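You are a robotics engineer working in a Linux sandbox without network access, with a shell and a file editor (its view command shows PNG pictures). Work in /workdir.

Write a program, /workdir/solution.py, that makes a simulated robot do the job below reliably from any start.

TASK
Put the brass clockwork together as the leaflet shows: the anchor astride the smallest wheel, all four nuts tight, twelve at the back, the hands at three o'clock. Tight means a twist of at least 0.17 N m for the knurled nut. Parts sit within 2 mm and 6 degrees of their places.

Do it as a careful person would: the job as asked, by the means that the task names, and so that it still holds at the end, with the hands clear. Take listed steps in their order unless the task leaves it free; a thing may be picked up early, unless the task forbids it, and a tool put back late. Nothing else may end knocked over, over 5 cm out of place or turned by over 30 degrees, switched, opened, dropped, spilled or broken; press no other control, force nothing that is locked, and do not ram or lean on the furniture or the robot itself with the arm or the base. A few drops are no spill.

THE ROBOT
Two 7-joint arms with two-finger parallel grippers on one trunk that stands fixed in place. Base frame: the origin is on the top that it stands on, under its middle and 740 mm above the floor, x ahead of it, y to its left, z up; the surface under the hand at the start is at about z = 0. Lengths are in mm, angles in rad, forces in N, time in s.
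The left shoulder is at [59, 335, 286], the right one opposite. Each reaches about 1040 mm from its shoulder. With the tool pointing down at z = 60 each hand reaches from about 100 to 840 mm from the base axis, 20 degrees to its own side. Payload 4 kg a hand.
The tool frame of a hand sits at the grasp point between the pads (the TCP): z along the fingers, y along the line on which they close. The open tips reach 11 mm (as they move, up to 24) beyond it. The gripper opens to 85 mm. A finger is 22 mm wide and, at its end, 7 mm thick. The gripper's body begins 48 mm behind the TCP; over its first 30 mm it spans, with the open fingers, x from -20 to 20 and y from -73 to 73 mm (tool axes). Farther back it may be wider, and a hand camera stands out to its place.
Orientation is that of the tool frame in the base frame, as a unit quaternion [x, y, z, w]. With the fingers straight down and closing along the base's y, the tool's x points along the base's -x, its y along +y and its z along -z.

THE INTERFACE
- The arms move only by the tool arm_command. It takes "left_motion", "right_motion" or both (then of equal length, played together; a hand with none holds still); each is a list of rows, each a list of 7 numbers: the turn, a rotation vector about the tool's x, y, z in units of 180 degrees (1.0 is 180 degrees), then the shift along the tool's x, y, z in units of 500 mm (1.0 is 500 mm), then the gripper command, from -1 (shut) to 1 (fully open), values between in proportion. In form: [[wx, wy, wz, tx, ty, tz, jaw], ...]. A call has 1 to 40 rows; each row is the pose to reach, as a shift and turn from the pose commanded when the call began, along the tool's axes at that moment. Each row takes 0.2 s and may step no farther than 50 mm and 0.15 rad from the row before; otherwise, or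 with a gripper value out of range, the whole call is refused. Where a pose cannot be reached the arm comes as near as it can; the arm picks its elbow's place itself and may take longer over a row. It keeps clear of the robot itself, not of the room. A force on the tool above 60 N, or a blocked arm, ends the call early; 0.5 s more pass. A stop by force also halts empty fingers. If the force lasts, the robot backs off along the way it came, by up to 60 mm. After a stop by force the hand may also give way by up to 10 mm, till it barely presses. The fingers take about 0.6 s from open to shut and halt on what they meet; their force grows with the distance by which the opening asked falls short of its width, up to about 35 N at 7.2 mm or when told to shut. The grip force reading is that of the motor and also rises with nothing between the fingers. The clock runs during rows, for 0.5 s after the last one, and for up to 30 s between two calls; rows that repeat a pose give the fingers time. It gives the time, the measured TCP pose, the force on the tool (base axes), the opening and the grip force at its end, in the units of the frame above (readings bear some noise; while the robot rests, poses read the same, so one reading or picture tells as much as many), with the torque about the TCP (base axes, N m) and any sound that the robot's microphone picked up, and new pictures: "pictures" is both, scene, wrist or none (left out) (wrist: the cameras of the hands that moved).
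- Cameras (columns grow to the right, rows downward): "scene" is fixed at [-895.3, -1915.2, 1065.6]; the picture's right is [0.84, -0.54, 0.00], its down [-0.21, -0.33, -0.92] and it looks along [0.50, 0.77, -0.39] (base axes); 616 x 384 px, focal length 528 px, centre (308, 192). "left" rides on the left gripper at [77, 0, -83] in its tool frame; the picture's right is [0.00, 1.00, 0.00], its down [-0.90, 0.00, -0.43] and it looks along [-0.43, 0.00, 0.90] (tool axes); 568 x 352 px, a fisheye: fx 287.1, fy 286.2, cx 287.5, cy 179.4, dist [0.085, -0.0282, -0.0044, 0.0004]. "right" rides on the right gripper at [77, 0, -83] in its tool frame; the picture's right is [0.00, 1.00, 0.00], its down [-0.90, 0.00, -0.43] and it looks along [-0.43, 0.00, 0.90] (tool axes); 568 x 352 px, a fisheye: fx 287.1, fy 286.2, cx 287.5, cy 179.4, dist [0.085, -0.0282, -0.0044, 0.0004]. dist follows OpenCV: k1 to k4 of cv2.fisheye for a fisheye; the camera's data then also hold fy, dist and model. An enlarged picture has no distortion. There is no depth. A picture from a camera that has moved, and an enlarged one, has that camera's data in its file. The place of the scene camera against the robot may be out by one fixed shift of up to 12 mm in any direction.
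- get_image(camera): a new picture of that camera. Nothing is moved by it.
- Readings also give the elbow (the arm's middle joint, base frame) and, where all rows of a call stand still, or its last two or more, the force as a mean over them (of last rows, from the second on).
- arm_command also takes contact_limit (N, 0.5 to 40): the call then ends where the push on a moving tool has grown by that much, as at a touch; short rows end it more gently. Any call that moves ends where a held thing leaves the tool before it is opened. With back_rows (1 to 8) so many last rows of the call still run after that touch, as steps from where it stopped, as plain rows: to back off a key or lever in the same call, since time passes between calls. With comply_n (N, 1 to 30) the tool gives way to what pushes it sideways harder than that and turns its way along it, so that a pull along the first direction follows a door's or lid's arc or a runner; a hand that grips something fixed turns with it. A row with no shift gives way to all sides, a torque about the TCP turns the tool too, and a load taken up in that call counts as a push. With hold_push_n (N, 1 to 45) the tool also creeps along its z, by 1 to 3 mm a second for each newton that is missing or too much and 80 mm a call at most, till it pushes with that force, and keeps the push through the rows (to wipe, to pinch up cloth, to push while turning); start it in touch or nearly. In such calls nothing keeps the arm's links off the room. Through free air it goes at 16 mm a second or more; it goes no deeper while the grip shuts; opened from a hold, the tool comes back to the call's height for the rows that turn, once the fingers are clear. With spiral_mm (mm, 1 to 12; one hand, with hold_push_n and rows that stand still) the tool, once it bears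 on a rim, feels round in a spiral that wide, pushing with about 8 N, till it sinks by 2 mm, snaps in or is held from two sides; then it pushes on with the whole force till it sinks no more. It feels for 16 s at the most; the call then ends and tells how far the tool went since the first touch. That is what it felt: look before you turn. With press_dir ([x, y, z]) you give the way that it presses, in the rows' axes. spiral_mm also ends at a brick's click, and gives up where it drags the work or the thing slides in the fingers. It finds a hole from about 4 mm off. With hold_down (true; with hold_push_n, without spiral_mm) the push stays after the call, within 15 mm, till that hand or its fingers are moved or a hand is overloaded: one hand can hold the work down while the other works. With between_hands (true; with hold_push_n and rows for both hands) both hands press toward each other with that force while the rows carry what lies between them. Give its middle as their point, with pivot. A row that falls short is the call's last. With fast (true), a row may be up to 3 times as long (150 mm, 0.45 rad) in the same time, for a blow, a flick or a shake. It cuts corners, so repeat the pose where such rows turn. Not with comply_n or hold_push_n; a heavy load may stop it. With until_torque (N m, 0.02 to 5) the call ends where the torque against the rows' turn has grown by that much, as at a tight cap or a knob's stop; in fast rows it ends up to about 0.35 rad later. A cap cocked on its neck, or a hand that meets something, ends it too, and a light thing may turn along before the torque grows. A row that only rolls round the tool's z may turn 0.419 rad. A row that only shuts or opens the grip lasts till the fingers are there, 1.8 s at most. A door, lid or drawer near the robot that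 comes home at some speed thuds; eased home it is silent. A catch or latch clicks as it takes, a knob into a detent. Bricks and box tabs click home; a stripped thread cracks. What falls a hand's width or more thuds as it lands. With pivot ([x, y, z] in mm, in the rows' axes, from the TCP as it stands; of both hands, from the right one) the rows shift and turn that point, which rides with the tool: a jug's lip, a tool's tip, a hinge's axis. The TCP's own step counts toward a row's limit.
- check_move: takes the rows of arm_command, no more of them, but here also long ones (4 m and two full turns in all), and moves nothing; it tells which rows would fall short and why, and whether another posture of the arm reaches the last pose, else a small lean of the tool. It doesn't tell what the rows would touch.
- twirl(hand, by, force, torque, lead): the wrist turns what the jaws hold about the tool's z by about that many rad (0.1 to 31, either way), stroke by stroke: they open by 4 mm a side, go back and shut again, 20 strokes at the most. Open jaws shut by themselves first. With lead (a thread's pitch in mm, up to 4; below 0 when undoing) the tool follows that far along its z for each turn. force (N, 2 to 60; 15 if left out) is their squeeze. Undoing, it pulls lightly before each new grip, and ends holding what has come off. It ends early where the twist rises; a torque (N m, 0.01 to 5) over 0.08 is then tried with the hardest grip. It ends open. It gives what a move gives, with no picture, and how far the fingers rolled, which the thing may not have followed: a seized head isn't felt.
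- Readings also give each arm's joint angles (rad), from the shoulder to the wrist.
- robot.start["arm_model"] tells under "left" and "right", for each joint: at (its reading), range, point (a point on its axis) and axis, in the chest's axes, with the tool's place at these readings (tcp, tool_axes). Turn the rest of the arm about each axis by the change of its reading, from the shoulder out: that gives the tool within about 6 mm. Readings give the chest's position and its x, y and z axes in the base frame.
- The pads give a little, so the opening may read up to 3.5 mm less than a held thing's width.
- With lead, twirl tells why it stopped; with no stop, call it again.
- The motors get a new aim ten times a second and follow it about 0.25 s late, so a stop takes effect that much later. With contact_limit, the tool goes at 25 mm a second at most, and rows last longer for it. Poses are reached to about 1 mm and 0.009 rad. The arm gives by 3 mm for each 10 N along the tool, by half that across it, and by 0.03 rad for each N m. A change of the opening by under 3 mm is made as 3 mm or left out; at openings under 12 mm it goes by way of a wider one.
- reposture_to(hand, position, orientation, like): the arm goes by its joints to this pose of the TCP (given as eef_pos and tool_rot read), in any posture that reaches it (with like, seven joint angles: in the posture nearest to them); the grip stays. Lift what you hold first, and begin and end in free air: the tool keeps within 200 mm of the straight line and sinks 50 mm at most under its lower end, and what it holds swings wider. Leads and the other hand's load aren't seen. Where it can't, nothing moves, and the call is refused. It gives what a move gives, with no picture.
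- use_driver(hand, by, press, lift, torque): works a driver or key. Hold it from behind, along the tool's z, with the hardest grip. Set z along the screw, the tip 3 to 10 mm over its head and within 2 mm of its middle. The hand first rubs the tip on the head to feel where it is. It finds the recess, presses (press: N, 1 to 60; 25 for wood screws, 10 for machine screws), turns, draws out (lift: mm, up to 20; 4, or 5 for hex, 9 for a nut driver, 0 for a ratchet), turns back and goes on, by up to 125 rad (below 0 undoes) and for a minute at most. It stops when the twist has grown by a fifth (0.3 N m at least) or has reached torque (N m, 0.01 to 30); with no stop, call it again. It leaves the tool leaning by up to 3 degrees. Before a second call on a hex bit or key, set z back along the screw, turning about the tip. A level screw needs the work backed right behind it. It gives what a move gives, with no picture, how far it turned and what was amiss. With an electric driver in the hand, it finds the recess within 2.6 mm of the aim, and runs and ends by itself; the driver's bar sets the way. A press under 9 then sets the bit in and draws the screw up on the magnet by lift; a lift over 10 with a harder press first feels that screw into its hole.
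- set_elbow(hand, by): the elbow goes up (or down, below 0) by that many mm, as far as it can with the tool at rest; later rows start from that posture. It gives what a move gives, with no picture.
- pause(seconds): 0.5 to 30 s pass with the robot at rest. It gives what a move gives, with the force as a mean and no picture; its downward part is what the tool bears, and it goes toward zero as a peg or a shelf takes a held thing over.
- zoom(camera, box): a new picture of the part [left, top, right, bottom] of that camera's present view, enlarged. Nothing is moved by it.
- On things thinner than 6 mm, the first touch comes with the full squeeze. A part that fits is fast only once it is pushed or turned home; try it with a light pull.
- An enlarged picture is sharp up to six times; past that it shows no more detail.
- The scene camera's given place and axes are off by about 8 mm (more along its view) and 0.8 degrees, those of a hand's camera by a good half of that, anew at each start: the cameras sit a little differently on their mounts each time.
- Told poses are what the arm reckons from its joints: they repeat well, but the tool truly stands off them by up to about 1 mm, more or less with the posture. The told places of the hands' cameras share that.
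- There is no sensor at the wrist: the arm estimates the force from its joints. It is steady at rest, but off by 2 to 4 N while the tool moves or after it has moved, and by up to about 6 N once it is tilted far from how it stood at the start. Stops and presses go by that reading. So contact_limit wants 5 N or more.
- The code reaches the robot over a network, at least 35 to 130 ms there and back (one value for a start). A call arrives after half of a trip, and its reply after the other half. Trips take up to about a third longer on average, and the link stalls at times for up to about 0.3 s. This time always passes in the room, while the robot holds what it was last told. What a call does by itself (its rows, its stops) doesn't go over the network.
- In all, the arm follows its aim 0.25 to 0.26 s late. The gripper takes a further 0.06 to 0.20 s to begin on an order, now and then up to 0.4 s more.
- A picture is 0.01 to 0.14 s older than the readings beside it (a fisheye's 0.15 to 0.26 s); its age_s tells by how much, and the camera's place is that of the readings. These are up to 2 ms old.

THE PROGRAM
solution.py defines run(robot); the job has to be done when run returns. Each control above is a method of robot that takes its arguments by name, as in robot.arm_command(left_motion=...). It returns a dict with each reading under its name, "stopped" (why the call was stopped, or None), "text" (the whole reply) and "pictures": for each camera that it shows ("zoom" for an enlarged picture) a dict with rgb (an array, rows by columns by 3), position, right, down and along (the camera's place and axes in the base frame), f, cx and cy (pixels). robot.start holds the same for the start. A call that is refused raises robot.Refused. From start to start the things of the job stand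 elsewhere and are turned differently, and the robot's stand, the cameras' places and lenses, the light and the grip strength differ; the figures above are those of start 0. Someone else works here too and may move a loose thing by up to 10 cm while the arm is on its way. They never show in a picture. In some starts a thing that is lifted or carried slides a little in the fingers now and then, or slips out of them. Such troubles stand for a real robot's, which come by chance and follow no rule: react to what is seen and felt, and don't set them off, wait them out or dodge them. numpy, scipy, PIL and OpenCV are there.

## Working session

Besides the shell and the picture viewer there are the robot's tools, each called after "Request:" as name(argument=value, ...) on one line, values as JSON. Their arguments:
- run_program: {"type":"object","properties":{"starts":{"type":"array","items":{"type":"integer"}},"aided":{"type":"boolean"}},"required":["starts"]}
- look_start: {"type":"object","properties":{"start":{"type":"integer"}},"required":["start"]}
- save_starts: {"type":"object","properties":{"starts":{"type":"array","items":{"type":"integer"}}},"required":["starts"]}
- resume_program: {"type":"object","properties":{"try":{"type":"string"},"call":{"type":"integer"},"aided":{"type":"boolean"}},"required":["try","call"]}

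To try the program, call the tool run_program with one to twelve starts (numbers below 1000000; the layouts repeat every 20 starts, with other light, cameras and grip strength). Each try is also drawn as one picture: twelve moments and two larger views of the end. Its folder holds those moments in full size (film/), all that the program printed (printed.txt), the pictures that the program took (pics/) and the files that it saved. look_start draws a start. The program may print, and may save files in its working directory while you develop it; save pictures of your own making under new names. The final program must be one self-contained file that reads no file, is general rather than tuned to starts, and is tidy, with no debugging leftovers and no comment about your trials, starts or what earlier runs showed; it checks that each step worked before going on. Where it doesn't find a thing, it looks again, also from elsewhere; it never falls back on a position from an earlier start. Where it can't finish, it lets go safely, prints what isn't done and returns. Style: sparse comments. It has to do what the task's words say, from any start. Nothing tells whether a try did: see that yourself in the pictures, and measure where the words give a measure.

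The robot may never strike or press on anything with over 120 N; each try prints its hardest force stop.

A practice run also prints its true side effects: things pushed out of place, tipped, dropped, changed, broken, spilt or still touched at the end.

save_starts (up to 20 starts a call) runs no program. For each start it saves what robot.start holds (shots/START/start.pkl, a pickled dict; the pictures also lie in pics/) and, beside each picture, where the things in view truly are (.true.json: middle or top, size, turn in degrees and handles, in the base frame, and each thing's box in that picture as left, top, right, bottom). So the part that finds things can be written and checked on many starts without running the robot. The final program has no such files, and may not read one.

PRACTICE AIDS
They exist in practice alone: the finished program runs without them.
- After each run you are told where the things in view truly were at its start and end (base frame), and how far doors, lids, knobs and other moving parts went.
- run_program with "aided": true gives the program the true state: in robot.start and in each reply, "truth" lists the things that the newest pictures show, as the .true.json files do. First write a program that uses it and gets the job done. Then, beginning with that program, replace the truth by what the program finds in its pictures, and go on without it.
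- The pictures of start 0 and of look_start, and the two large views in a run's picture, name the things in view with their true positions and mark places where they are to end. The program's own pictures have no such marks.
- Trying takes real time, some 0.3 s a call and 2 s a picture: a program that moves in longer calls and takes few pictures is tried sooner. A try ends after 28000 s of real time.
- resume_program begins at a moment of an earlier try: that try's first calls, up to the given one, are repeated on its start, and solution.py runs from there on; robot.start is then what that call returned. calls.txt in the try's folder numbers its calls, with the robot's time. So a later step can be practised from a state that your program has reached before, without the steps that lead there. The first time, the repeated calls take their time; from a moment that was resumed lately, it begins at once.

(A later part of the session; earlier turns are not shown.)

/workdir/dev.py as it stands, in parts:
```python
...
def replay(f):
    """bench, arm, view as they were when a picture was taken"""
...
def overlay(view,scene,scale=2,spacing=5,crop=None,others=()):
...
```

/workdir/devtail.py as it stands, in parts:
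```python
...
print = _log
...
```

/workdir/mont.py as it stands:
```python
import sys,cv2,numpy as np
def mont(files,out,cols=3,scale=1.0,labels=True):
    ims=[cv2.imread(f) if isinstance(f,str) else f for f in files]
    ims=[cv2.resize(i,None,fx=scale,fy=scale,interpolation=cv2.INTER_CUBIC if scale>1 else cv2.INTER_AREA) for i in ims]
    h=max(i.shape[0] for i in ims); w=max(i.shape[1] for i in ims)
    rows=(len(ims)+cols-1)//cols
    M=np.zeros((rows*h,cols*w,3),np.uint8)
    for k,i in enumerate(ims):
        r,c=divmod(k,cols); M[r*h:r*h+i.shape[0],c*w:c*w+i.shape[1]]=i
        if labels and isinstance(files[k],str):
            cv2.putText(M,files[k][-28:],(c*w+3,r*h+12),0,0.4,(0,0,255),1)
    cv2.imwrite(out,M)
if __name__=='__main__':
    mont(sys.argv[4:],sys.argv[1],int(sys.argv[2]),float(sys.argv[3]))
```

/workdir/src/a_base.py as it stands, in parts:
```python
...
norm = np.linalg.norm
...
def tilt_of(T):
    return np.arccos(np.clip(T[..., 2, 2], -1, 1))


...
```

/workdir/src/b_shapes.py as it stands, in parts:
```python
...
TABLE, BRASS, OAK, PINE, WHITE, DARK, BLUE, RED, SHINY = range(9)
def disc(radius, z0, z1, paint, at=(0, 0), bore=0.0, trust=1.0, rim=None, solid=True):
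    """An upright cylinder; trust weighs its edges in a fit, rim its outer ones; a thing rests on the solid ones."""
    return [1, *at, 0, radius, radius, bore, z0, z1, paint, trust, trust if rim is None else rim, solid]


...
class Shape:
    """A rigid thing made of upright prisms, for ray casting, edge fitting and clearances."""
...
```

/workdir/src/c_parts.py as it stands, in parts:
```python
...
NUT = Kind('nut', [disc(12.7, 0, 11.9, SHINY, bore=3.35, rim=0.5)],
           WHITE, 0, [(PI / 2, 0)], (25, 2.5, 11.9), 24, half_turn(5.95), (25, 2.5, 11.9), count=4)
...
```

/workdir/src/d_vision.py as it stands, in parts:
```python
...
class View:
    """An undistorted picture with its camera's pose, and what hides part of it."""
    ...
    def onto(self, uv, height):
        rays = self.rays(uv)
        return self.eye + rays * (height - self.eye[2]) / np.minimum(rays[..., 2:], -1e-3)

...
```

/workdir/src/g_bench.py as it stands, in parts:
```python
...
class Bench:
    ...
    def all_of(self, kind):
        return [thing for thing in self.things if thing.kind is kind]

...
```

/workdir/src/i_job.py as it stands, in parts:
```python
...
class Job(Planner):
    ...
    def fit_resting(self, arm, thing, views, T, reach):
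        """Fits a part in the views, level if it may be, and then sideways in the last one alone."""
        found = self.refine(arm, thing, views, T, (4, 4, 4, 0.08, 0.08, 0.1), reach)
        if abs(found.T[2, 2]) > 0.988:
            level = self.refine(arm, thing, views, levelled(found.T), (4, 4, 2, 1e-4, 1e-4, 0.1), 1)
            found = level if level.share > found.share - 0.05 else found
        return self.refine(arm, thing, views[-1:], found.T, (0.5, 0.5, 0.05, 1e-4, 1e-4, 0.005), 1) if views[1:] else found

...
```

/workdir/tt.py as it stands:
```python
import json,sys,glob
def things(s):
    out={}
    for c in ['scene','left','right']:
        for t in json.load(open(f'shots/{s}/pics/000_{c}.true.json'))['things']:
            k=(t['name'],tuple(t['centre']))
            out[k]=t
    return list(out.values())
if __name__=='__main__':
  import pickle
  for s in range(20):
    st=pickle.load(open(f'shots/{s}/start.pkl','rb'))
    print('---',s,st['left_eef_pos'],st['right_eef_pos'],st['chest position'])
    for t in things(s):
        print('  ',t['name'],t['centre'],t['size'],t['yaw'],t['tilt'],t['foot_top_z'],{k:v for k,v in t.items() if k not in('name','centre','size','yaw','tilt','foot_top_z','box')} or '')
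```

Request:
run_program(starts=[60,61,63,64,69,75,78,79,87,91,92,96])

```text
start 60: the program ran to its end; ended at 1040 s after 539 calls; force stops 0; side effects: none; picture: runs/024_start60/film.png
truly, at the start (base frame, mm): movement block middle [331.0, -4.0, 46.0], turned -91.0 degrees; great wheel middle [406.0, 210.0, 33.0], turned 145.0 degrees; centre wheel middle [384.0, 341.0, 33.0], turned -122.0 degrees; third wheel middle [248.0, 155.0, 20.0], turned -113.0 degrees; escape wheel middle [285.0, 252.0, 33.0], turned 20.0 degrees; anchor middle [52.0, 236.0, 25.0], turned -143.0 degrees; pillar middle [149.0, -53.0, 26.0], turned -173.0 degrees; pillar middle [120.0, -379.0, 26.0], turned 42.0 degrees; pillar middle [249.0, -262.0, 26.0], turned 98.0 degrees; pillar middle [341.0, -153.0, 26.0], turned 146.0 degrees; front plate middle [475.0, -246.0, 27.0], turned -80.0 degrees; clock face middle [507.0, 36.0, 7.0], turned -91.0 degrees; hour hand middle [536.0, 142.0, 5.0], turned 94.0 degrees; minute hand middle [520.0, 263.0, 5.0], turned -69.0 degrees; knurled nut middle [93.0, -26.0, 6.0], turned -23.0 degrees; knurled nut middle [90.0, -119.0, 6.0], turned 59.0 degrees
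truly, at the end (base frame, mm): movement block middle [331.0, -4.0, 46.0], turned -91.0 degrees; great wheel middle [296.0, 25.0, 53.0], turned 134.0 degrees; centre wheel middle [331.0, -4.0, 53.0], turned -166.0 degrees; third wheel middle [350.0, -37.0, 53.0], turned -106.0 degrees; escape wheel middle [374.0, -14.0, 53.0], turned -46.0 degrees; anchor middle [380.0, 15.0, 53.0], turned -101.0 degrees; pillar middle [397.0, 61.0, 54.0], turned 171.0 degrees; pillar middle [263.0, -68.0, 54.0], turned 131.0 degrees; pillar middle [265.0, 63.0, 54.0], turned 126.0 degrees; pillar middle [395.0, -71.0, 54.0], turned 97.0 degrees; front plate middle [330.0, -4.0, 98.0], turned -91.0 degrees; clock face middle [507.0, 36.0, 7.0], turned -91.0 degrees; hour hand middle [536.0, 142.0, 5.0], turned 94.0 degrees; minute hand middle [520.0, 263.0, 5.0], turned -69.0 degrees; knurled nut middle [93.0, -26.0, 6.0], turned -23.0 degrees; knurled nut middle [90.0, -119.0, 6.0], turned 59.0 degrees
GAVE UP nut too many setbacks

start 61: the program ran to its end; ended at 716 s after 387 calls; force stops 0; side effects: none; picture: runs/024_start61/film.png
truly, at the start (base frame, mm): movement block middle [279.0, -25.0, 46.0], turned -92.0 degrees; great wheel middle [290.0, 154.0, 33.0], turned -86.0 degrees; centre wheel middle [311.0, 379.0, 25.0], turned -10.0 degrees; third wheel middle [196.0, 136.0, 33.0], turned -86.0 degrees; escape wheel middle [265.0, 253.0, 33.0], turned 111.0 degrees; anchor middle [197.0, 284.0, 33.0], turned 4.0 degrees; pillar middle [138.0, -422.0, 26.0], turned 5.0 degrees; pillar middle [228.0, -181.0, 26.0], turned -154.0 degrees; pillar middle [119.0, 17.0, 26.0], turned -97.0 degrees; pillar middle [464.0, -179.0, 26.0],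 turned 79.0 degrees; front plate middle [274.0, -372.0, 24.0], turned 85.0 degrees; clock face middle [455.0, -40.0, 7.0], turned -90.0 degrees; hour hand middle [434.0, 152.0, 5.0], turned -50.0 degrees; minute hand middle [416.0, 274.0, 5.0], turned 9.0 degrees; knurled nut middle [265.0, -234.0, 6.0], turned -177.0 degrees; knurled nut middle [58.0, -129.0, 6.0], turned 109.0 degrees
truly, at the end (base frame, mm): movement block middle [279.0, -25.0, 46.0], turned -92.0 degrees; great wheel middle [245.0, 4.0, 53.0], turned -122.0 degrees; centre wheel middle [279.0, -25.0, 53.0], turned -46.0 degrees; third wheel middle [298.0, -58.0, 53.0], turned -107.0 degrees; escape wheel middle [322.0, -35.0, 53.0], turned 104.0 degrees; anchor middle [328.0, -7.0, 53.0], turned -101.0 degrees; pillar middle [211.0, -89.0, 54.0], turned 110.0 degrees; pillar middle [343.0, -92.0, 54.0], turned -140.0 degrees; pillar middle [347.0, 40.0, 54.0], turned -82.0 degrees; pillar middle [215.0, 42.0, 54.0], turned 125.0 degrees; front plate middle [279.0, -25.0, 98.0], turned 88.0 degrees; clock face middle [455.0, -40.0, 7.0], turned -90.0 degrees; hour hand middle [434.0, 152.0, 5.0], turned -50.0 degrees; minute hand middle [416.0, 274.0, 5.0], turned 9.0 degrees; knurled nut middle [265.0, -234.0, 6.0], turned -177.0 degrees; knurled nut middle [58.0, -129.0, 6.0], turned 109.0 degrees
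GAVE UP nut too many setbacks

start 63: the program ran to its end; ended at 1675 s after 716 calls; force stops 0; side effects: none; picture: runs/024_start63/film.png
truly, at the start (base frame, mm): movement block middle [320.0, 0.0, 46.0], turned -90.0 degrees; great wheel middle [348.0, 183.0, 33.0], turned -85.0 degrees; centre wheel middle [512.0, 250.0, 25.0], turned 129.0 degrees; third wheel middle [159.0, 65.0, 25.0], turned 35.0 degrees; escape wheel middle [247.0, 242.0, 33.0], turned -85.0 degrees; anchor middle [187.0, 417.0, 25.0], turned 113.0 degrees; pillar middle [221.0, -157.0, 26.0], turned -142.0 degrees; pillar middle [166.0, -50.0, 26.0], turned 8.0 degrees; pillar middle [459.0, -80.0, 26.0], turned 168.0 degrees; pillar middle [285.0, -284.0, 26.0], turned 44.0 degrees; front plate middle [477.0, -214.0, 27.0], turned -98.0 degrees; clock face middle [503.0, 11.0, 7.0], turned -88.0 degrees; hour hand middle [442.0, 154.0, 5.0], turned 102.0 degrees; minute hand middle [490.0, 221.0, 5.0], turned -77.0 degrees; knurled nut middle [348.0, -129.0, 6.0], turned 99.0 degrees; knurled nut middle [287.0, -160.0, 6.0], turned 139.0 degrees
truly, at the end (base frame, mm): movement block middle [320.0, 0.0, 46.0], turned -90.0 degrees; great wheel middle [286.0, 28.0, 53.0], turned -105.0 degrees; centre wheel middle [320.0, 0.0, 53.0], turned 75.0 degrees; third wheel middle [340.0, -33.0, 53.0], turned 30.0 degrees; escape wheel middle [364.0, -9.0, 53.0], turned -120.0 degrees; anchor middle [369.0, 19.0, 53.0], turned -100.0 degrees; pillar middle [387.0, -67.0, 54.0], turned -83.0 degrees; pillar middle [254.0, -66.0, 54.0], turned -7.0 degrees; pillar middle [386.0, 65.0, 54.0], turned -178.0 degrees; pillar middle [255.0, 65.0, 54.0],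 turned 144.0 degrees; front plate middle [321.0, 0.0, 98.0], turned -90.0 degrees; clock face middle [503.0, 11.0, 7.0], turned -88.0 degrees; hour hand middle [442.0, 154.0, 5.0], turned 102.0 degrees; minute hand middle [490.0, 221.0, 5.0], turned -77.0 degrees; knurled nut middle [386.0, 66.0, 88.0], turned 59.0 degrees; knurled nut middle [386.0, -66.0, 88.0], turned 145.0 degrees
GAVE UP nut too many setbacks

start 64: the program ran to its end; ended at 792 s after 428 calls; force stops 0; side effects: none; picture: runs/024_start64/film.png
truly, at the start (base frame, mm): movement block middle [320.0, 0.0, 46.0], turned -90.0 degrees; great wheel middle [439.0, 178.0, 25.0], turned 11.0 degrees; centre wheel middle [472.0, 324.0, 25.0], turned 29.0 degrees; third wheel middle [338.0, 153.0, 33.0], turned -52.0 degrees; escape wheel middle [260.0, 265.0, 33.0], turned -90.0 degrees; anchor middle [328.0, 395.0, 25.0], turned 138.0 degrees; pillar middle [173.0, -68.0, 26.0], turned 173.0 degrees; pillar middle [134.0, -15.0, 26.0], turned -85.0 degrees; pillar middle [541.0, -164.0, 26.0], turned -14.0 degrees; pillar middle [274.0, -311.0, 26.0], turned -7.0 degrees; front plate middle [446.0, -309.0, 26.0], turned -102.0 degrees; clock face middle [497.0, 8.0, 7.0], turned -85.0 degrees; hour hand middle [523.0, 181.0, 5.0], turned -160.0 degrees; minute hand middle [573.0, 291.0, 5.0], turned -81.0 degrees; knurled nut middle [215.0, -199.0, 6.0], turned 51.0 degrees; knurled nut middle [306.0, -140.0, 6.0], turned -109.0 degrees
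truly, at the end (base frame, mm): movement block middle [320.0, 0.0, 46.0], turned -90.0 degrees; great wheel middle [285.0, 28.0, 53.0], turned 15.0 degrees; centre wheel middle [320.0, 1.0, 53.0], turned 15.0 degrees; third wheel middle [339.0, -33.0, 53.0], turned -90.0 degrees; escape wheel middle [363.0, -9.0, 53.0], turned -135.0 degrees; anchor middle [369.0, 19.0, 53.0], turned -100.0 degrees; pillar middle [387.0, -66.0, 54.0], turned 99.0 degrees; pillar middle [386.0, 66.0, 54.0], turned -118.0 degrees; pillar middle [254.0, 66.0, 54.0], turned -10.0 degrees; pillar middle [254.0, -65.0, 54.0], turned 23.0 degrees; front plate middle [321.0, 0.0, 98.0], turned -90.0 degrees; clock face middle [497.0, 8.0, 7.0], turned -85.0 degrees; hour hand middle [523.0, 181.0, 5.0], turned -160.0 degrees; minute hand middle [573.0, 291.0, 5.0], turned -81.0 degrees; knurled nut middle [215.0, -199.0, 6.0], turned 51.0 degrees; knurled nut middle [306.0, -140.0, 6.0], turned -109.0 degrees
GAVE UP nut too many setbacks

start 69: the program ran to its end; ended at 777 s after 414 calls; force stops 0; side effects: none; picture: runs/024_start69/film.png
truly, at the start (base frame, mm): movement block middle [561.0, 17.0, 46.0], turned -179.0 degrees; great wheel middle [733.0, -52.0, 33.0], turned 52.0 degrees; centre wheel middle [908.0, -47.0, 33.0], turned 10.0 degrees; third wheel middle [682.0, 213.0, 25.0], turned 54.0 degrees; escape wheel middle [842.0, 147.0, 25.0], turned 135.0 degrees; anchor middle [905.0, 24.0, 33.0], turned 63.0 degrees; pillar middle [292.0, 243.0, 26.0], turned -112.0 degrees; pillar middle [194.0, 53.0, 26.0], turned -95.0 degrees; pillar middle [530.0, 150.0, 26.0], turned 49.0 degrees; pillar middle [245.0, 230.0, 26.0], turned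 -1.0 degrees; front plate middle [203.0, -108.0, 26.0], turned -16.0 degrees; clock face middle [547.0, -159.0, 7.0], turned 179.0 degrees; hour hand middle [669.0, -123.0, 5.0], turned -151.0 degrees; minute hand middle [780.0, -171.0, 5.0], turned -55.0 degrees; knurled nut middle [362.0, 117.0, 6.0], turned 49.0 degrees; knurled nut middle [406.0, 216.0, 6.0], turned -87.0 degrees
truly, at the end (base frame, mm): movement block middle [561.0, 17.0, 46.0], turned -179.0 degrees; great wheel middle [588.0, 53.0, 53.0], turned 46.0 degrees; centre wheel middle [561.0, 17.0, 53.0], turned 46.0 degrees; third wheel middle [529.0, -4.0, 53.0], turned 46.0 degrees; escape wheel middle [552.0, -27.0, 53.0], turned 91.0 degrees; anchor middle [581.0, -32.0, 53.0], turned 171.0 degrees; pillar middle [628.0, -48.0, 54.0], turned -156.0 degrees; pillar middle [626.0, 84.0, 54.0], turned -63.0 degrees; pillar middle [496.0, -50.0, 54.0], turned 80.0 degrees; pillar middle [493.0, 82.0, 54.0], turned -5.0 degrees; front plate middle [561.0, 17.0, 98.0], turned 1.0 degrees; clock face middle [547.0, -159.0, 7.0], turned 179.0 degrees; hour hand middle [669.0, -123.0, 5.0], turned -151.0 degrees; minute hand middle [780.0, -171.0, 5.0], turned -55.0 degrees; knurled nut middle [362.0, 117.0, 6.0], turned 49.0 degrees; knurled nut middle [406.0, 216.0, 6.0], turned -87.0 degrees
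GAVE UP nut too many setbacks

start 75: the program ran to its end; ended at 889 s after 463 calls; force stops 0; side effects: none; picture: runs/024_start75/film.png
truly, at the start (base frame, mm): movement block middle [280.0, -76.0, 46.0], turned -90.0 degrees; great wheel middle [313.0, 101.0, 33.0], turned -88.0 degrees; centre wheel middle [255.0, 192.0, 33.0], turned 101.0 degrees; third wheel middle [194.0, 79.0, 33.0], turned 113.0 degrees; escape wheel middle [161.0, 179.0, 16.0], turned 28.0 degrees; anchor middle [175.0, 343.0, 25.0], turned 58.0 degrees; pillar middle [182.0, -313.0, 26.0], turned 180.0 degrees; pillar middle [92.0, -16.0, 26.0], turned -14.0 degrees; pillar middle [424.0, -105.0, 26.0], turned -148.0 degrees; pillar middle [135.0, -210.0, 26.0], turned 90.0 degrees; front plate middle [356.0, -321.0, 27.0], turned -32.0 degrees; clock face middle [461.0, 1.0, 7.0], turned -93.0 degrees; hour hand middle [437.0, 109.0, 5.0], turned -123.0 degrees; minute hand middle [488.0, 144.0, 5.0], turned 179.0 degrees; knurled nut middle [134.0, -105.0, 6.0], turned 77.0 degrees; knurled nut middle [151.0, -351.0, 6.0], turned -90.0 degrees
truly, at the end (base frame, mm): movement block middle [280.0, -76.0, 46.0], turned -90.0 degrees; great wheel middle [246.0, -49.0, 53.0], turned -119.0 degrees; centre wheel middle [281.0, -76.0, 53.0], turned 45.0 degrees; third wheel middle [300.0, -109.0, 53.0], turned 135.0 degrees; escape wheel middle [325.0, -85.0, 53.0], turned -120.0 degrees; anchor middle [329.0, -57.0, 53.0], turned -98.0 degrees; pillar middle [215.0, -142.0, 54.0], turned 144.0 degrees; pillar middle [347.0, -10.0, 54.0], turned -74.0 degrees; pillar middle [346.0, -141.0, 54.0], turned 167.0 degrees; pillar middle [214.0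, -10.0, 54.0], turned 45.0 degrees; front plate middle [281.0, -76.0, 98.0], turned 0.0 degrees; clock face middle [461.0, 1.0, 7.0], turned -93.0 degrees; hour hand middle [437.0, 109.0, 5.0], turned -123.0 degrees; minute hand middle [488.0, 144.0, 5.0], turned 179.0 degrees; knurled nut middle [134.0, -105.0, 6.0], turned 77.0 degrees; knurled nut middle [6.0, -182.0, 6.0], turned -23.0 degrees
GAVE UP nut too many setbacks

start 78: the program ran to its end; ended at 841 s after 472 calls; force stops 0; side effects: none; picture: runs/024_start78/film.png
truly, at the start (base frame, mm): movement block middle [540.0, 34.0, 46.0], turned 177.0 degrees; great wheel middle [725.0, 94.0, 33.0], turned 164.0 degrees; centre wheel middle [856.0, -139.0, 25.0], turned -12.0 degrees; third wheel middle [714.0, 220.0, 33.0], turned 103.0 degrees; escape wheel middle [806.0, 203.0, 33.0], turned -70.0 degrees; anchor middle [888.0, 117.0, 33.0], turned 112.0 degrees; pillar middle [221.0, 73.0, 26.0], turned 125.0 degrees; pillar middle [563.0, 206.0, 26.0], turned -54.0 degrees; pillar middle [468.0, 272.0, 26.0], turned -130.0 degrees; pillar middle [130.0, 75.0, 26.0], turned -174.0 degrees; front plate middle [248.0, -94.0, 27.0], turned -85.0 degrees; clock face middle [501.0, -154.0, 7.0], turned -101.0 degrees; hour hand middle [658.0, -187.0, 5.0], turned -157.0 degrees; minute hand middle [721.0, -44.0, 5.0], turned -40.0 degrees; knurled nut middle [396.0, 107.0, 6.0], turned -106.0 degrees; knurled nut middle [395.0, 174.0, 6.0], turned -167.0 degrees
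truly, at the end (base frame, mm): movement block middle [540.0, 34.0, 46.0], turned 177.0 degrees; great wheel middle [570.0, 67.0, 53.0], turned 161.0 degrees; centre wheel middle [540.0, 35.0, 53.0], turned 27.0 degrees; third wheel middle [506.0, 16.0, 53.0], turned 102.0 degrees; escape wheel middle [528.0, -9.0, 53.0], turned -108.0 degrees; anchor middle [556.0, -16.0, 53.0], turned 167.0 degrees; pillar middle [609.0, 96.0, 54.0], turned -131.0 degrees; pillar middle [469.0, -28.0, 54.0], turned -124.0 degrees; pillar middle [601.0, -35.0, 54.0], turned -146.0 degrees; pillar middle [478.0, 104.0, 54.0], turned -102.0 degrees; front plate middle [540.0, 34.0, 98.0], turned -4.0 degrees; clock face middle [501.0, -154.0, 7.0], turned -101.0 degrees; hour hand middle [658.0, -187.0, 5.0], turned -157.0 degrees; minute hand middle [721.0, -44.0, 5.0], turned -40.0 degrees; knurled nut middle [396.0, 107.0, 6.0], turned -106.0 degrees; knurled nut middle [395.0, 174.0, 6.0], turned -167.0 degrees
GAVE UP nut too many setbacks

start 79: the program ran to its end; ended at 859 s after 440 calls; force stops 0; side effects: none; picture: runs/024_start79/film.png
truly, at the start (base frame, mm): movement block middle [327.0, 90.0, 46.0], turned -93.0 degrees; great wheel middle [499.0, 189.0, 25.0], turned -62.0 degrees; centre wheel middle [449.0, 417.0, 23.0], turned 43.0 degrees; third wheel middle [216.0, 273.0, 20.0], turned 33.0 degrees; escape wheel middle [314.0, 382.0, 33.0], turned 66.0 degrees; anchor middle [289.0, 545.0, 25.0], turned 16.0 degrees; pillar middle [90.0, 103.0, 26.0], turned -176.0 degrees; pillar middle [199.0, -118.0, 26.0], turned -142.0 degrees; pillar middle [34.0, -205.0, 26.0], turned 98.0 degrees; pillar middle [192.0, 128.0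, 26.0], turned 171.0 degrees; front plate middle [399.0, -217.0, 26.0], turned 164.0 degrees; clock face middle [505.0, 23.0, 7.0], turned -92.0 degrees; hour hand middle [482.0, 257.0, 5.0], turned -99.0 degrees; minute hand middle [499.0, 312.0, 5.0], turned 95.0 degrees; knurled nut middle [166.0, 40.0, 6.0], turned -89.0 degrees; knurled nut middle [308.0, -77.0, 6.0], turned 82.0 degrees
truly, at the end (base frame, mm): movement block middle [327.0, 90.0, 46.0], turned -93.0 degrees; great wheel middle [294.0, 120.0, 53.0], turned -78.0 degrees; centre wheel middle [327.0, 90.0, 53.0], turned -34.0 degrees; third wheel middle [344.0, 56.0, 53.0], turned 86.0 degrees; escape wheel middle [369.0, 78.0, 53.0], turned 87.0 degrees; anchor middle [376.0, 106.0, 53.0], turned -104.0 degrees; pillar middle [396.0, 152.0, 54.0], turned 168.0 degrees; pillar middle [264.0, 160.0, 54.0], turned -115.0 degrees; pillar middle [256.0, 28.0, 54.0], turned 51.0 degrees; pillar middle [388.0, 21.0, 54.0], turned -176.0 degrees; front plate middle [327.0, 90.0, 98.0], turned 177.0 degrees; clock face middle [505.0, 23.0, 7.0], turned -92.0 degrees; hour hand middle [482.0, 257.0, 5.0], turned -99.0 degrees; minute hand middle [499.0, 312.0, 5.0], turned 95.0 degrees; knurled nut middle [166.0, 40.0, 6.0], turned -89.0 degrees; knurled nut middle [308.0, -77.0, 6.0], turned 82.0 degrees
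GAVE UP nut too many setbacks

start 87: the program ran to its end; ended at 1349 s after 557 calls; force stops 0; side effects: none; picture: runs/024_start87/film.png
truly, at the start (base frame, mm): movement block middle [165.0, 87.0, 46.0], turned -178.0 degrees; great wheel middle [289.0, 307.0, 33.0], turned -60.0 degrees; centre wheel middle [312.0, 518.0, 25.0], turned 116.0 degrees; third wheel middle [149.0, 249.0, 33.0], turned 142.0 degrees; escape wheel middle [193.0, 353.0, 33.0], turned -104.0 degrees; anchor middle [187.0, 481.0, 11.0], turned 28.0 degrees; pillar middle [181.0, -113.0, 26.0], turned 126.0 degrees; pillar middle [196.0, -50.0, 26.0], turned 168.0 degrees; pillar middle [239.0, -352.0, 26.0], turned -136.0 degrees; pillar middle [465.0, 59.0, 26.0], turned 165.0 degrees; front plate middle [372.0, -224.0, 25.0], turned -64.0 degrees; clock face middle [368.0, 114.0, 7.0], turned -80.0 degrees; hour hand middle [480.0, 234.0, 5.0], turned -87.0 degrees; minute hand middle [447.0, 338.0, 5.0], turned -47.0 degrees; knurled nut middle [307.0, 13.0, 6.0], turned -83.0 degrees; knurled nut middle [238.0, -55.0, 6.0], turned -105.0 degrees
truly, at the end (base frame, mm): movement block middle [184.0, 85.0, 46.0], turned -91.0 degrees; great wheel middle [150.0, 114.0, 53.0], turned -106.0 degrees; centre wheel middle [184.0, 85.0, 53.0], turned -1.0 degrees; third wheel middle [110.0, 244.0, 20.0], turned 61.0 degrees; escape wheel middle [193.0, 353.0, 33.0], turned -104.0 degrees; anchor middle [187.0, 481.0, 11.0], turned 28.0 degrees; pillar middle [181.0, -113.0, 26.0], turned 126.0 degrees; pillar middle [196.0, -50.0, 26.0], turned 168.0 degrees; pillar middle [239.0, -352.0, 26.0], turned -136.0 degrees; pillar middle [465.0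, 59.0, 26.0], turned 165.0 degrees; front plate middle [372.0, -224.0, 25.0], turned -64.0 degrees; clock face middle [368.0, 114.0, 7.0], turned -80.0 degrees; hour hand middle [480.0, 234.0, 5.0], turned -87.0 degrees; minute hand middle [447.0, 338.0, 5.0], turned -47.0 degrees; knurled nut middle [307.0, 13.0, 6.0], turned -83.0 degrees; knurled nut middle [238.0, -55.0, 6.0], turned -105.0 degrees
GAVE UP third wheel too many setbacks

start 91: the program ran to its end; ended at 1017 s after 543 calls; force stops 0; side effects: none; picture: runs/024_start91/film.png
truly, at the start (base frame, mm): movement block middle [261.0, -4.0, 46.0], turned 175.0 degrees; great wheel middle [367.0, 180.0, 33.0], turned 55.0 degrees; centre wheel middle [361.0, 416.0, 25.0], turned 166.0 degrees; third wheel middle [271.0, 162.0, 33.0], turned -97.0 degrees; escape wheel middle [222.0, 245.0, 33.0], turned -83.0 degrees; anchor middle [136.0, 408.0, 25.0], turned -59.0 degrees; pillar middle [455.0, -117.0, 26.0], turned -92.0 degrees; pillar middle [156.0, -293.0, 26.0], turned 7.0 degrees; pillar middle [56.0, -115.0, 26.0], turned -149.0 degrees; pillar middle [212.0, -332.0, 26.0], turned -147.0 degrees; front plate middle [426.0, -282.0, 27.0], turned 111.0 degrees; clock face middle [471.0, -18.0, 7.0], turned -82.0 degrees; hour hand middle [500.0, 151.0, 5.0], turned -93.0 degrees; minute hand middle [533.0, 205.0, 5.0], turned 96.0 degrees; knurled nut middle [257.0, -142.0, 6.0], turned 140.0 degrees; knurled nut middle [194.0, -148.0, 6.0], turned -95.0 degrees
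truly, at the end (base frame, mm): movement block middle [262.0, -3.0, 46.0], turned -92.0 degrees; great wheel middle [228.0, 26.0, 53.0], turned -2.0 degrees; centre wheel middle [261.0, -3.0, 53.0], turned 74.0 degrees; third wheel middle [280.0, -37.0, 53.0], turned -151.0 degrees; escape wheel middle [304.0, -13.0, 53.0], turned -122.0 degrees; anchor middle [310.0, 15.0, 53.0], turned -101.0 degrees; pillar middle [326.0, -70.0, 54.0], turned -116.0 degrees; pillar middle [197.0, 66.0, 54.0], turned -34.0 degrees; pillar middle [329.0, 62.0, 54.0], turned 156.0 degrees; pillar middle [193.0, -66.0, 54.0], turned -160.0 degrees; front plate middle [262.0, -2.0, 98.0], turned 178.0 degrees; clock face middle [471.0, -18.0, 7.0], turned -82.0 degrees; hour hand middle [500.0, 151.0, 5.0], turned -93.0 degrees; minute hand middle [533.0, 205.0, 5.0], turned 96.0 degrees; knurled nut middle [257.0, -142.0, 6.0], turned 140.0 degrees; knurled nut middle [194.0, -148.0, 6.0], turned -95.0 degrees
GAVE UP nut too many setbacks

start 92: the program ran to its end; ended at 910 s after 490 calls; force stops 0; side effects: none; picture: runs/024_start92/film.png
truly, at the start (base frame, mm): movement block middle [540.0, 179.0, 46.0], turned 117.0 degrees; great wheel middle [681.0, -71.0, 29.0], turned 76.0 degrees; centre wheel middle [881.0, -18.0, 33.0], turned -30.0 degrees; third wheel middle [728.0, 47.0, 33.0], turned 73.0 degrees; escape wheel middle [771.0, 247.0, 25.0], turned 153.0 degrees; anchor middle [921.0, 154.0, 25.0], turned -169.0 degrees; pillar middle [177.0, -20.0, 26.0], turned 77.0 degrees; pillar middle [268.0, 244.0, 26.0], turned -154.0 degrees; pillar middle [352.0, 234.0, 26.0], turned 105.0 degrees; pillar middle [217.0, 37.0, 26.0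], turned 107.0 degrees; front plate middle [376.0, -66.0, 27.0], turned 170.0 degrees; clock face middle [557.0, -130.0, 7.0], turned 178.0 degrees; hour hand middle [657.0, -163.0, 5.0], turned -172.0 degrees; minute hand middle [814.0, -135.0, 5.0], turned -123.0 degrees; knurled nut middle [342.0, 73.0, 6.0], turned 14.0 degrees; knurled nut middle [349.0, 154.0, 6.0], turned -61.0 degrees
truly, at the end (base frame, mm): movement block middle [541.0, 180.0, 46.0], turned 178.0 degrees; great wheel middle [571.0, 213.0, 53.0], turned 103.0 degrees; centre wheel middle [541.0, 179.0, 53.0], turned -2.0 degrees; third wheel middle [508.0, 161.0, 53.0], turned 118.0 degrees; escape wheel middle [531.0, 136.0, 53.0], turned 163.0 degrees; anchor middle [559.0, 131.0, 53.0], turned 168.0 degrees; pillar middle [477.0, 248.0, 54.0], turned 139.0 degrees; pillar middle [605.0, 111.0, 54.0], turned -143.0 degrees; pillar middle [473.0, 116.0, 54.0], turned 142.0 degrees; pillar middle [610.0, 244.0, 54.0], turned 141.0 degrees; front plate middle [542.0, 179.0, 98.0], turned 178.0 degrees; clock face middle [557.0, -130.0, 7.0], turned 178.0 degrees; hour hand middle [657.0, -163.0, 5.0], turned -172.0 degrees; minute hand middle [814.0, -135.0, 5.0], turned -123.0 degrees; knurled nut middle [342.0, 73.0, 6.0], turned 14.0 degrees; knurled nut middle [349.0, 154.0, 6.0], turned -61.0 degrees
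GAVE UP nut too many setbacks

start 96: the program ran to its end; ended at 7081 s after 2649 calls; force stops 0; side effects: none; picture: runs/024_start96/film.png
truly, at the start (base frame, mm): movement block middle [235.0, -300.0, 46.0], turned 172.0 degrees; great wheel middle [345.0, -67.0, 33.0], turned -86.0 degrees; centre wheel middle [326.0, 110.0, 25.0], turned -175.0 degrees; third wheel middle [248.0, -53.0, 33.0], turned -174.0 degrees; escape wheel middle [103.0, -108.0, 25.0], turned 0.0 degrees; anchor middle [209.0, 69.0, 33.0], turned -55.0 degrees; pillar middle [89.0, -504.0, 26.0], turned -148.0 degrees; pillar middle [240.0, -529.0, 26.0], turned -161.0 degrees; pillar middle [324.0, -658.0, 26.0], turned -62.0 degrees; pillar middle [60.0, -614.0, 26.0], turned -11.0 degrees; front plate middle [460.0, -556.0, 26.0], turned 100.0 degrees; clock face middle [463.0, -277.0, 7.0], turned -104.0 degrees; hour hand middle [486.0, -139.0, 5.0], turned -13.0 degrees; minute hand middle [469.0, -81.0, 5.0], turned -85.0 degrees; knurled nut middle [401.0, -423.0, 6.0], turned -56.0 degrees; knurled nut middle [278.0, -458.0, 6.0], turned -102.0 degrees
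truly, at the end (base frame, mm): movement block middle [250.0, -276.0, 46.0], turned -90.0 degrees; great wheel middle [215.0, -248.0, 53.0], turned -75.0 degrees; centre wheel middle [250.0, -276.0, 53.0], turned -180.0 degrees; third wheel middle [271.0, -309.0, 53.0], turned -164.0 degrees; escape wheel middle [294.0, -284.0, 53.0], turned 30.0 degrees; anchor middle [299.0, -256.0, 53.0], turned -99.0 degrees; pillar middle [315.0, -209.0, 54.0], turned -38.0 degrees; pillar middle [317.0, -340.0, 54.0], turned -127.0 degrees; pillar middle [184.0, -211.0, 54.0], turned 69.0 degrees; pillar middle [185.0, -341.0, 54.0], turned -179.0 degrees; front plate middle [251.0, -276.0, 98.0], turned 90.0 degrees; clock face middle [463.0, -277.0, 7.0], turned -104.0 degrees; hour hand middle [486.0, -139.0, 5.0], turned -13.0 degrees; minute hand middle [469.0, -81.0, 5.0], turned -85.0 degrees; knurled nut middle [401.0, -423.0, 6.0], turned -56.0 degrees; knurled nut middle [317.0, -341.0, 88.0], turned -96.0 degrees
GAVE UP nut too many setbacks
```

```bash
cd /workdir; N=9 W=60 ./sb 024
```

```text
## 024_start60 1025.1  1250 
 15   [10] Setback: the nut is not where it was
## 024_start61  704.6   889 
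 2   [10] Setback: the nut is not where it was
 [10] Setback: no grip on the nut
 [10] Setback: the nut is not where it was
 [10] Setback: no grip on the nut
 2   [10] Setback: the nut is not where it was
 8   [10] Setback: no grip on the nut
## 024_start63 1673.2  2184 
 [4] Setback: the anchor left the fingers
 [5] Setback: the pillar left the fingers
 2   [10] Setback: the nut is not where it was
 5   [11] Setback: the nut is not where it was
 4   [11] Setback: no grip on the nut
 2   [12] Setback: the nut is not where it was
 [12] Setback: no grip on the nut
 [12] !! left the arm fell short | from [ -1.41 638.18 114.1 1.6 
 [12] Setback: the arm fell short
## 024_start64  777.1   959 
 [2] Setback: the third wheel does not go home
 2   [10] Setback: the nut is not where it was
 [10] Setback: no grip on the nut
 [10] Setback: the nut is not where it was
 [10] Setback: no grip on the nut
 [10] Setback: the nut is not where it was
 2   [10] Setback: no grip on the nut
 [10] Setback: the nut is not where it was
 2   [10] Setback: no grip on the nut
## 024_start69  766.7   957 
 2   [10] Setback: the nut is not where it was
 6   [10] Setback: no grip on the nut
 [10] Setback: the nut is not where it was
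 [10] Setback: no grip on the nut
 3   [10] Setback: the nut is not where it was
 2   [10] Setback: no grip on the nut
## 024_start75  873.4  1092 
 [3] !! right reposture_to was refused: it found no way there; n
 [3] !! right the arm fell short | from [ 1.38 490.78 169. 0. 0.
 [3] Setback: the arm fell short
 [3] !! right reposture_to was refused: it found no way there; n
 [3] !! right the arm fell short | from [ 1.41 603.99 133.1 -1.8
 [3] Setback: the arm fell short
 [3] Setback: the escape wheel is not where it was
 3   [10] Setback: the nut is not where it was
 4   [10] Setback: no grip on the nut
## 024_start78  835.6  1070 
 [1] Setback: the centre wheel does not go home
 [7] Setback: the pillar left the fingers
 2   [10] Setback: the nut is not where it was
 4   [10] Setback: no grip on the nut
 8   [10] Setback: the nut is not where it was
 [10] Setback: no grip on the nut
## 024_start79  847.5  1071 
 2   [10] Setback: the nut is not where it was
 2   [10] Setback: no grip on the nut
 [10] Setback: the nut is not where it was
 [10] Setback: no grip on the nut
 [10] Setback: the nut is not where it was
 [10] Setback: no grip on the nut
 [10] Setback: the nut is not where it was
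 2   [10] Setback: no grip on the nut
 [10] Setback: the nut is not where it was
## 024_start87 1344.5  1405 
 [2] !! right the arm fell short | from [ 1.47 592.48 95.6 -2.28
 [2] Viewpoint given up: the arm fell short
 [2] !! right the arm fell short | from [ 1.47 592.28 114. -2.28
 [2] Viewpoint given up: the arm fell short
 [2] !! right the arm fell short | from [ 1.47 592.28 114. -2.28
 [2] Viewpoint given up: the arm fell short
 2   [2] Setback: the third wheel is not where the fingers went
 [2] !! right the arm fell short | from [ 1.47 593.51 95.5 -2.28
 [2] Viewpoint given up: the arm fell short
## 024_start91 1013.0  1218 
 15   [10] Setback: the nut is not where it was
## 024_start92  905.5  1105 
 2   [] Viewpoint given up: no free way for the left arm
 [1] Setback: the centre wheel is not where it was
 15   [10] Setback: the nut is not where it was
## 024_start96 7073.1  7304 
 [8] Setback: the pillar is nowhere in sight
 2   [8] Setback: the pillar is not where it was
 [8] Setback: the pillar is nowhere in sight
 6   [10] Setback: the nut is not where it was
 [10] Setback: the nut is nowhere in sight
 [10] Setback: the nut is not where it was
 [10] Setback: the nut is nowhere in sight
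 [10] Setback: the nut is not where it was
 [10] Setback: the nut is nowhere in sight
```

```bash
cd /workdir && W=330 ./lg 024_start61 'checkpoint 10 ' | head -40
```

```text
 522.1   673 == checkpoint 10 after call 285
 522.1   675 plan nut: direct 3.2 relay inf
 531.9   682 nut: share 0.80 presence 1.00 tilt 0.000 moved [-0.78  0.13 -2.86 -0.01 -0.   -0.  ]
 534.2   685 nut: share 0.35 presence 0.97 tilt 0.019 moved [  1.25   0.2    4.4   10.72 -15.78  -0.  ]
 544.4   692 Setback: the nut is not where it was
 544.4   693 plan nut: direct 3.4 relay inf
 555.2   702 nut: share 0.80 presence 1.00 tilt 0.000 moved [-0.36  0.45 -2.62 -0.   -0.   -0.  ]
 557.5   705 nut: share 0.25 presence 0.95 tilt 0.008 moved [ 1.22 -0.44  4.37  5.29 -6.02 -0.  ]
 567.6   712 Setback: the nut is not where it was
 570.4   717 nut: share 0.80 presence 1.00 tilt 0.000 moved [-1.05  0.54 -3.37  0.01  0.01  0.  ]
 570.4   721 plan nut: direct inf relay inf
 570.4   721 Setback: no grip on the nut
 576.1   726 nut: share 0.82 presence 0.99 tilt 0.000 moved [-0.45  0.4  -3.24 -0.01 -0.01 -0.  ]
 576.1   728 plan nut: direct 5.0 relay inf
 586.7   738 nut: share 0.80 presence 0.99 tilt 0.000 moved [ 0.15  0.23  0.42 -0.   -0.   -0.  ]
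 589.0   740 nut: share 0.29 presence 0.95 tilt 0.025 moved [  0.06  -1.23   5.4  -21.25 -12.89   0.  ]
 591.3   743 Setback: the nut is not where it was
 601.7   752 nut: share 0.80 presence 1.00 tilt 0.000 moved [-0.52  1.48 -3.69 -0.05 -0.01 -0.  ]
 601.7   755 plan nut: direct inf relay inf
 601.7   755 Setback: no grip on the nut
 610.1   763 nut: share 0.80 presence 1.00 tilt 0.000 moved [ 0.37 -0.09  0.29 -0.    0.    0.  ]
 610.1   766 plan nut: direct 7.0 relay inf
 618.1   774 nut: share 0.81 presence 1.00 tilt 0.000 moved [ 0.01 -0.03  0.72 -0.   -0.    0.  ]
 620.3   776 nut: share 0.34 presence 0.94 tilt 0.012 moved [ -0.15   0.91   4.31 -11.88  -2.65  -0.  ]
 623.8   780 Setback: the nut is not where it was
 630.0   787 nut: share 0.83 presence 0.99 tilt 0.000 moved [-0.5   1.12 -3.48 -0.01  0.01  0.  ]
 630.0   788 plan nut: direct 3.8 relay inf
 634.1   792 nut: share 0.81 presence 0.99 tilt 0.000 moved [ 0.2  -0.41  0.88 -0.   -0.   -0.  ]
 636.4   795 nut: share 0.27 presence 0.95 tilt 0.000 moved [-0.37 -0.01  4.53 -0.    0.   -0.  ]
 646.6   803 Setback: the nut is not where it was
 659.6   815 nut: share 0.75 presence 1.00 tilt 0.000 moved [-0.27  0.59 -3.94 -0.    0.01  0.  ]
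 659.6   818 plan nut: direct inf relay inf
 659.6   818 Setback: no grip on the nut
 671.2   830 nut: share 0.81 presence 0.99 tilt 0.000 moved [-0.85  0.57 -3.08 -0.    0.02 -0.  ]
 671.2   832 plan nut: direct inf relay inf
 671.2   832 Setback: no grip on the nut
 676.8   838 nut: share 0.82 presence 1.00 tilt 0.000 moved [-0.62  1.1  -3.84 -0.04 -0.03  0.  ]
 676.8   839 plan nut: direct inf relay inf
 676.8   839 Setback: no grip on the nut
 684.6   847 nut: share 0.84 presence 1.00 tilt 0.000 moved [ 0.08  0.61 -3.72  0.02 -0.01 -0.  ]
```

```bash
cd /workdir && grep -A9 'checkpoint 10 ' runs/024_start61/log.txt | grep '\[v'; grep -A9 'checkpoint 10 ' runs/024_start91/log.txt | grep '\[v'; grep -n 'NUT = ' -A2 src_ctx4/c_parts.py; cat w1.py
```

```text
 531.9   681    [v095 take_stock right]
 531.9   682    [v096 take_stock right]
 534.2   684    [v097 approach right]
 544.4   691    [v098 search_near left]
 690.2   897    [v108 take_stock right]
 690.2   900    [v109 take_stock right]
 693.1   903    [v110 approach right]
 704.5   912    [v111 search_near left]
76:NUT = Kind('nut', [disc(12.5, 0, 11.9, SHINY, bore=3.35)], WHITE, 0, (), (25, 2.5, 11.9), count=4)
77-DIAL = Kind('dial', [disc(60, 0, 3, WHITE, bore=9), box(27, 27, 0, 12.8, BRASS, bore=19.1)],
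78-            WHITE, PI / 2, (), (27, 4.8, 12.8), faces=4)
from dev import *
import sys
R=sys.argv[1]; ims=[]
for n in sys.argv[2:]:
    b,arm,v=replay(f'runs/{R}/v{int(n):03d}.pkl')
    im=cv2.resize(bgrv(v),(420,420)); cv2.putText(im,f'{n} {v.who}',(4,14),0,0.5,(0,0,255),1); ims.append(im)
mont(ims,'v/a.png',min(4,len(ims)))
```

```bash
cd /workdir && cat > z12.py <<'E'
from dev import *
ims=[]
for R,ns in (('024_start61',(96,97)),('024_start91',(109,110))):
    for n in ns:
        b,arm,v=replay(f'runs/{R}/v{n:03d}.pkl'); c=v.onto(v.centre,6); t=min(b.all_of(NUT),key=lambda t:norm(t.middle-c))
        print(t.middle,v.eye,v.f,v.size)
        ims.append(cv2.resize(overlay(v,[t.body],2,8),(450,450)))
mont(ims,'v/a.png',4)
E
python z12.py
```

```text
[ 245.01 -325.99    5.94] [ 322.58 -235.89  194.63] 1473.2 [568 568]
[ 265.35 -232.82    3.09] [ 344.3  -183.96  126.35] 1701.9 [568 568]
[ 194.27 -217.88    5.96] [ 299.11 -137.04  203.04] 1520.8 [568 568]
[ 257.15 -141.68    3.1 ] [297.72 -73.14 141.14] 1695.1 [568 568]
```

View /workdir/v/a.png

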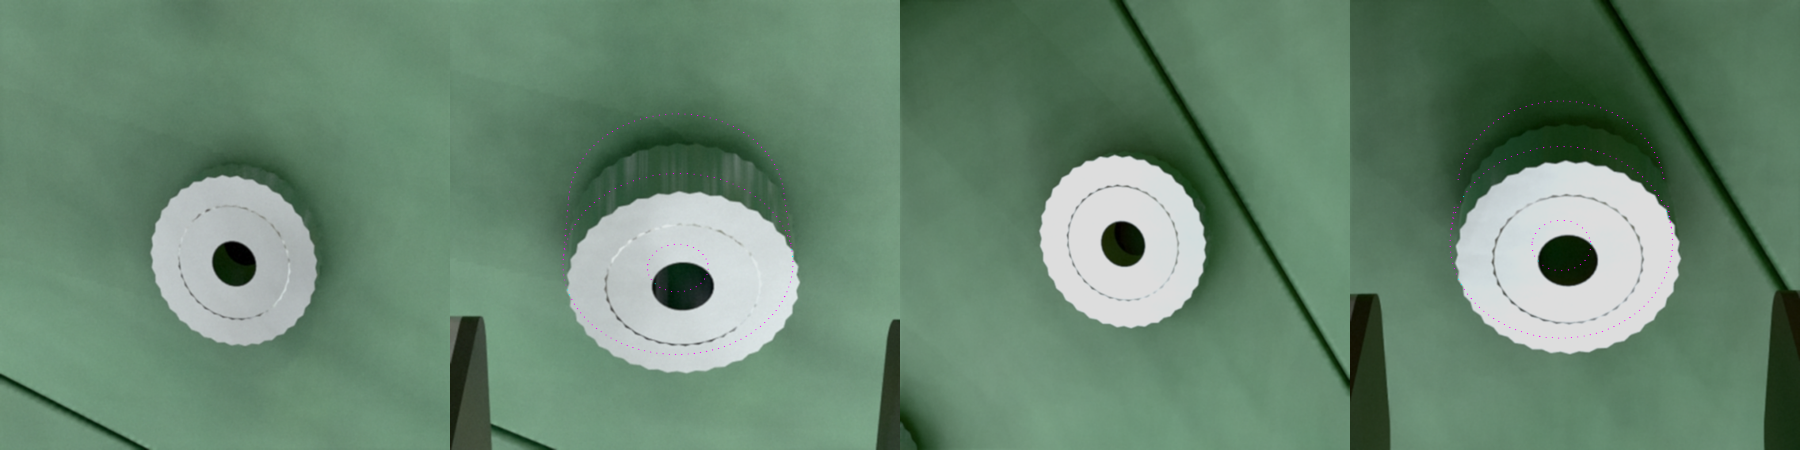

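```bash
cd /workdir && cat > z13.py <<'E'
from dev import *
def small(v,arm,k):
    p=dict(v.picture); p['rgb']=cv2.resize(p['rgb'],None,fx=k,fy=k,interpolation=cv2.INTER_AREA); p['f']*=k; p['cx']*=k; p['cy']*=k
    return View(p,v.camera,arm.gains,v.hiding)
pairs=[]
for R in sorted(glob.glob('runs/024*')):
    L=open(R+'/log.txt').read().split('checkpoint 10 ')
    if len(L)<2: continue
    import re
    m=re.search(r'\[v(\d+) take_stock \w+\]\n[^\n]*nut: share[^\n]*\n[^\n]*\[v(\d+) approach',L[1])
    if m: pairs.append((R,int(m[1]),int(m[2])))
for radius in (12.3,12.45,12.6):
  NUT.shape=Shape([disc(radius,0,11.9,SHINY,bore=3.35,rim=0.5)]); out=[]
  for R,a,c in pairs:
    b0,arm0,v0=replay(f'{R}/v{a:03d}.pkl'); b,arm,v=replay(f'{R}/v{c:03d}.pkl'); v0,v=small(v0,arm0,0.55),small(v,arm,0.5)
    q=v.onto(v.centre,6); t=min(b.all_of(NUT),key=lambda t:norm(t.middle-q)); t0=min(b0.all_of(NUT),key=lambda x:norm(x.middle-t.middle))
    f0=b0.fit_resting(arm0,t0,[v0],t0.T,5); t.T=f0.T; f=b.fit_resting(arm,t,[v0,v],f0.T,3)
    out.append((f0.T[2,3],f0.share,f.T[2,3],f.share,tilt_of(f.T)))
  print(radius); print(np.array(out).T)
E
python z13.py
```

```text
12.3
[[3.02 2.32 2.98 3.07 2.17 2.42 2.62 3.62 2.68 3.48 4.4 ]
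 [0.81 0.82 0.83 0.83 0.82 0.86 0.83 0.85 0.82 0.83 0.88]
 [2.48 1.69 1.97 1.91 1.71 1.66 1.55 3.02 1.48 3.19 2.58]
 [0.79 0.74 0.82 0.83 0.81 0.82 0.81 0.8  0.83 0.82 0.87]
 [0.   0.   0.   0.   0.   0.   0.   0.   0.   0.   0.  ]]
12.45
[[0.99 0.29 0.88 0.91 0.02 0.31 0.5  1.5  0.56 1.4  2.17]
 [0.81 0.82 0.84 0.83 0.82 0.84 0.83 0.85 0.82 0.83 0.88]
 [2.34 1.56 1.79 1.7  1.52 1.5  1.38 2.8  1.24 3.13 2.28]
 [0.78 0.72 0.79 0.79 0.81 0.8  0.79 0.79 0.81 0.8  0.86]
 [0.   0.   0.   0.   0.   0.   0.   0.   0.   0.   0.  ]]
12.6
[[-1.02 -1.72 -1.14 -1.2  -2.07 -1.73 -1.63 -0.65 -1.57 -0.76  0.02]
 [ 0.81  0.83  0.82  0.82  0.82  0.83  0.82  0.85  0.85  0.82  0.88]
 [ 2.36  1.57  1.82  1.76  1.63  1.49  1.41  2.87  1.3   3.15  2.25]
 [ 0.49  0.55  0.58  0.59  0.61  0.53  0.62  0.59  0.63  0.43  0.71]
 [ 0.    0.    0.    0.    0.    0.    0.    0.    0.    0.    0.  ]]
```

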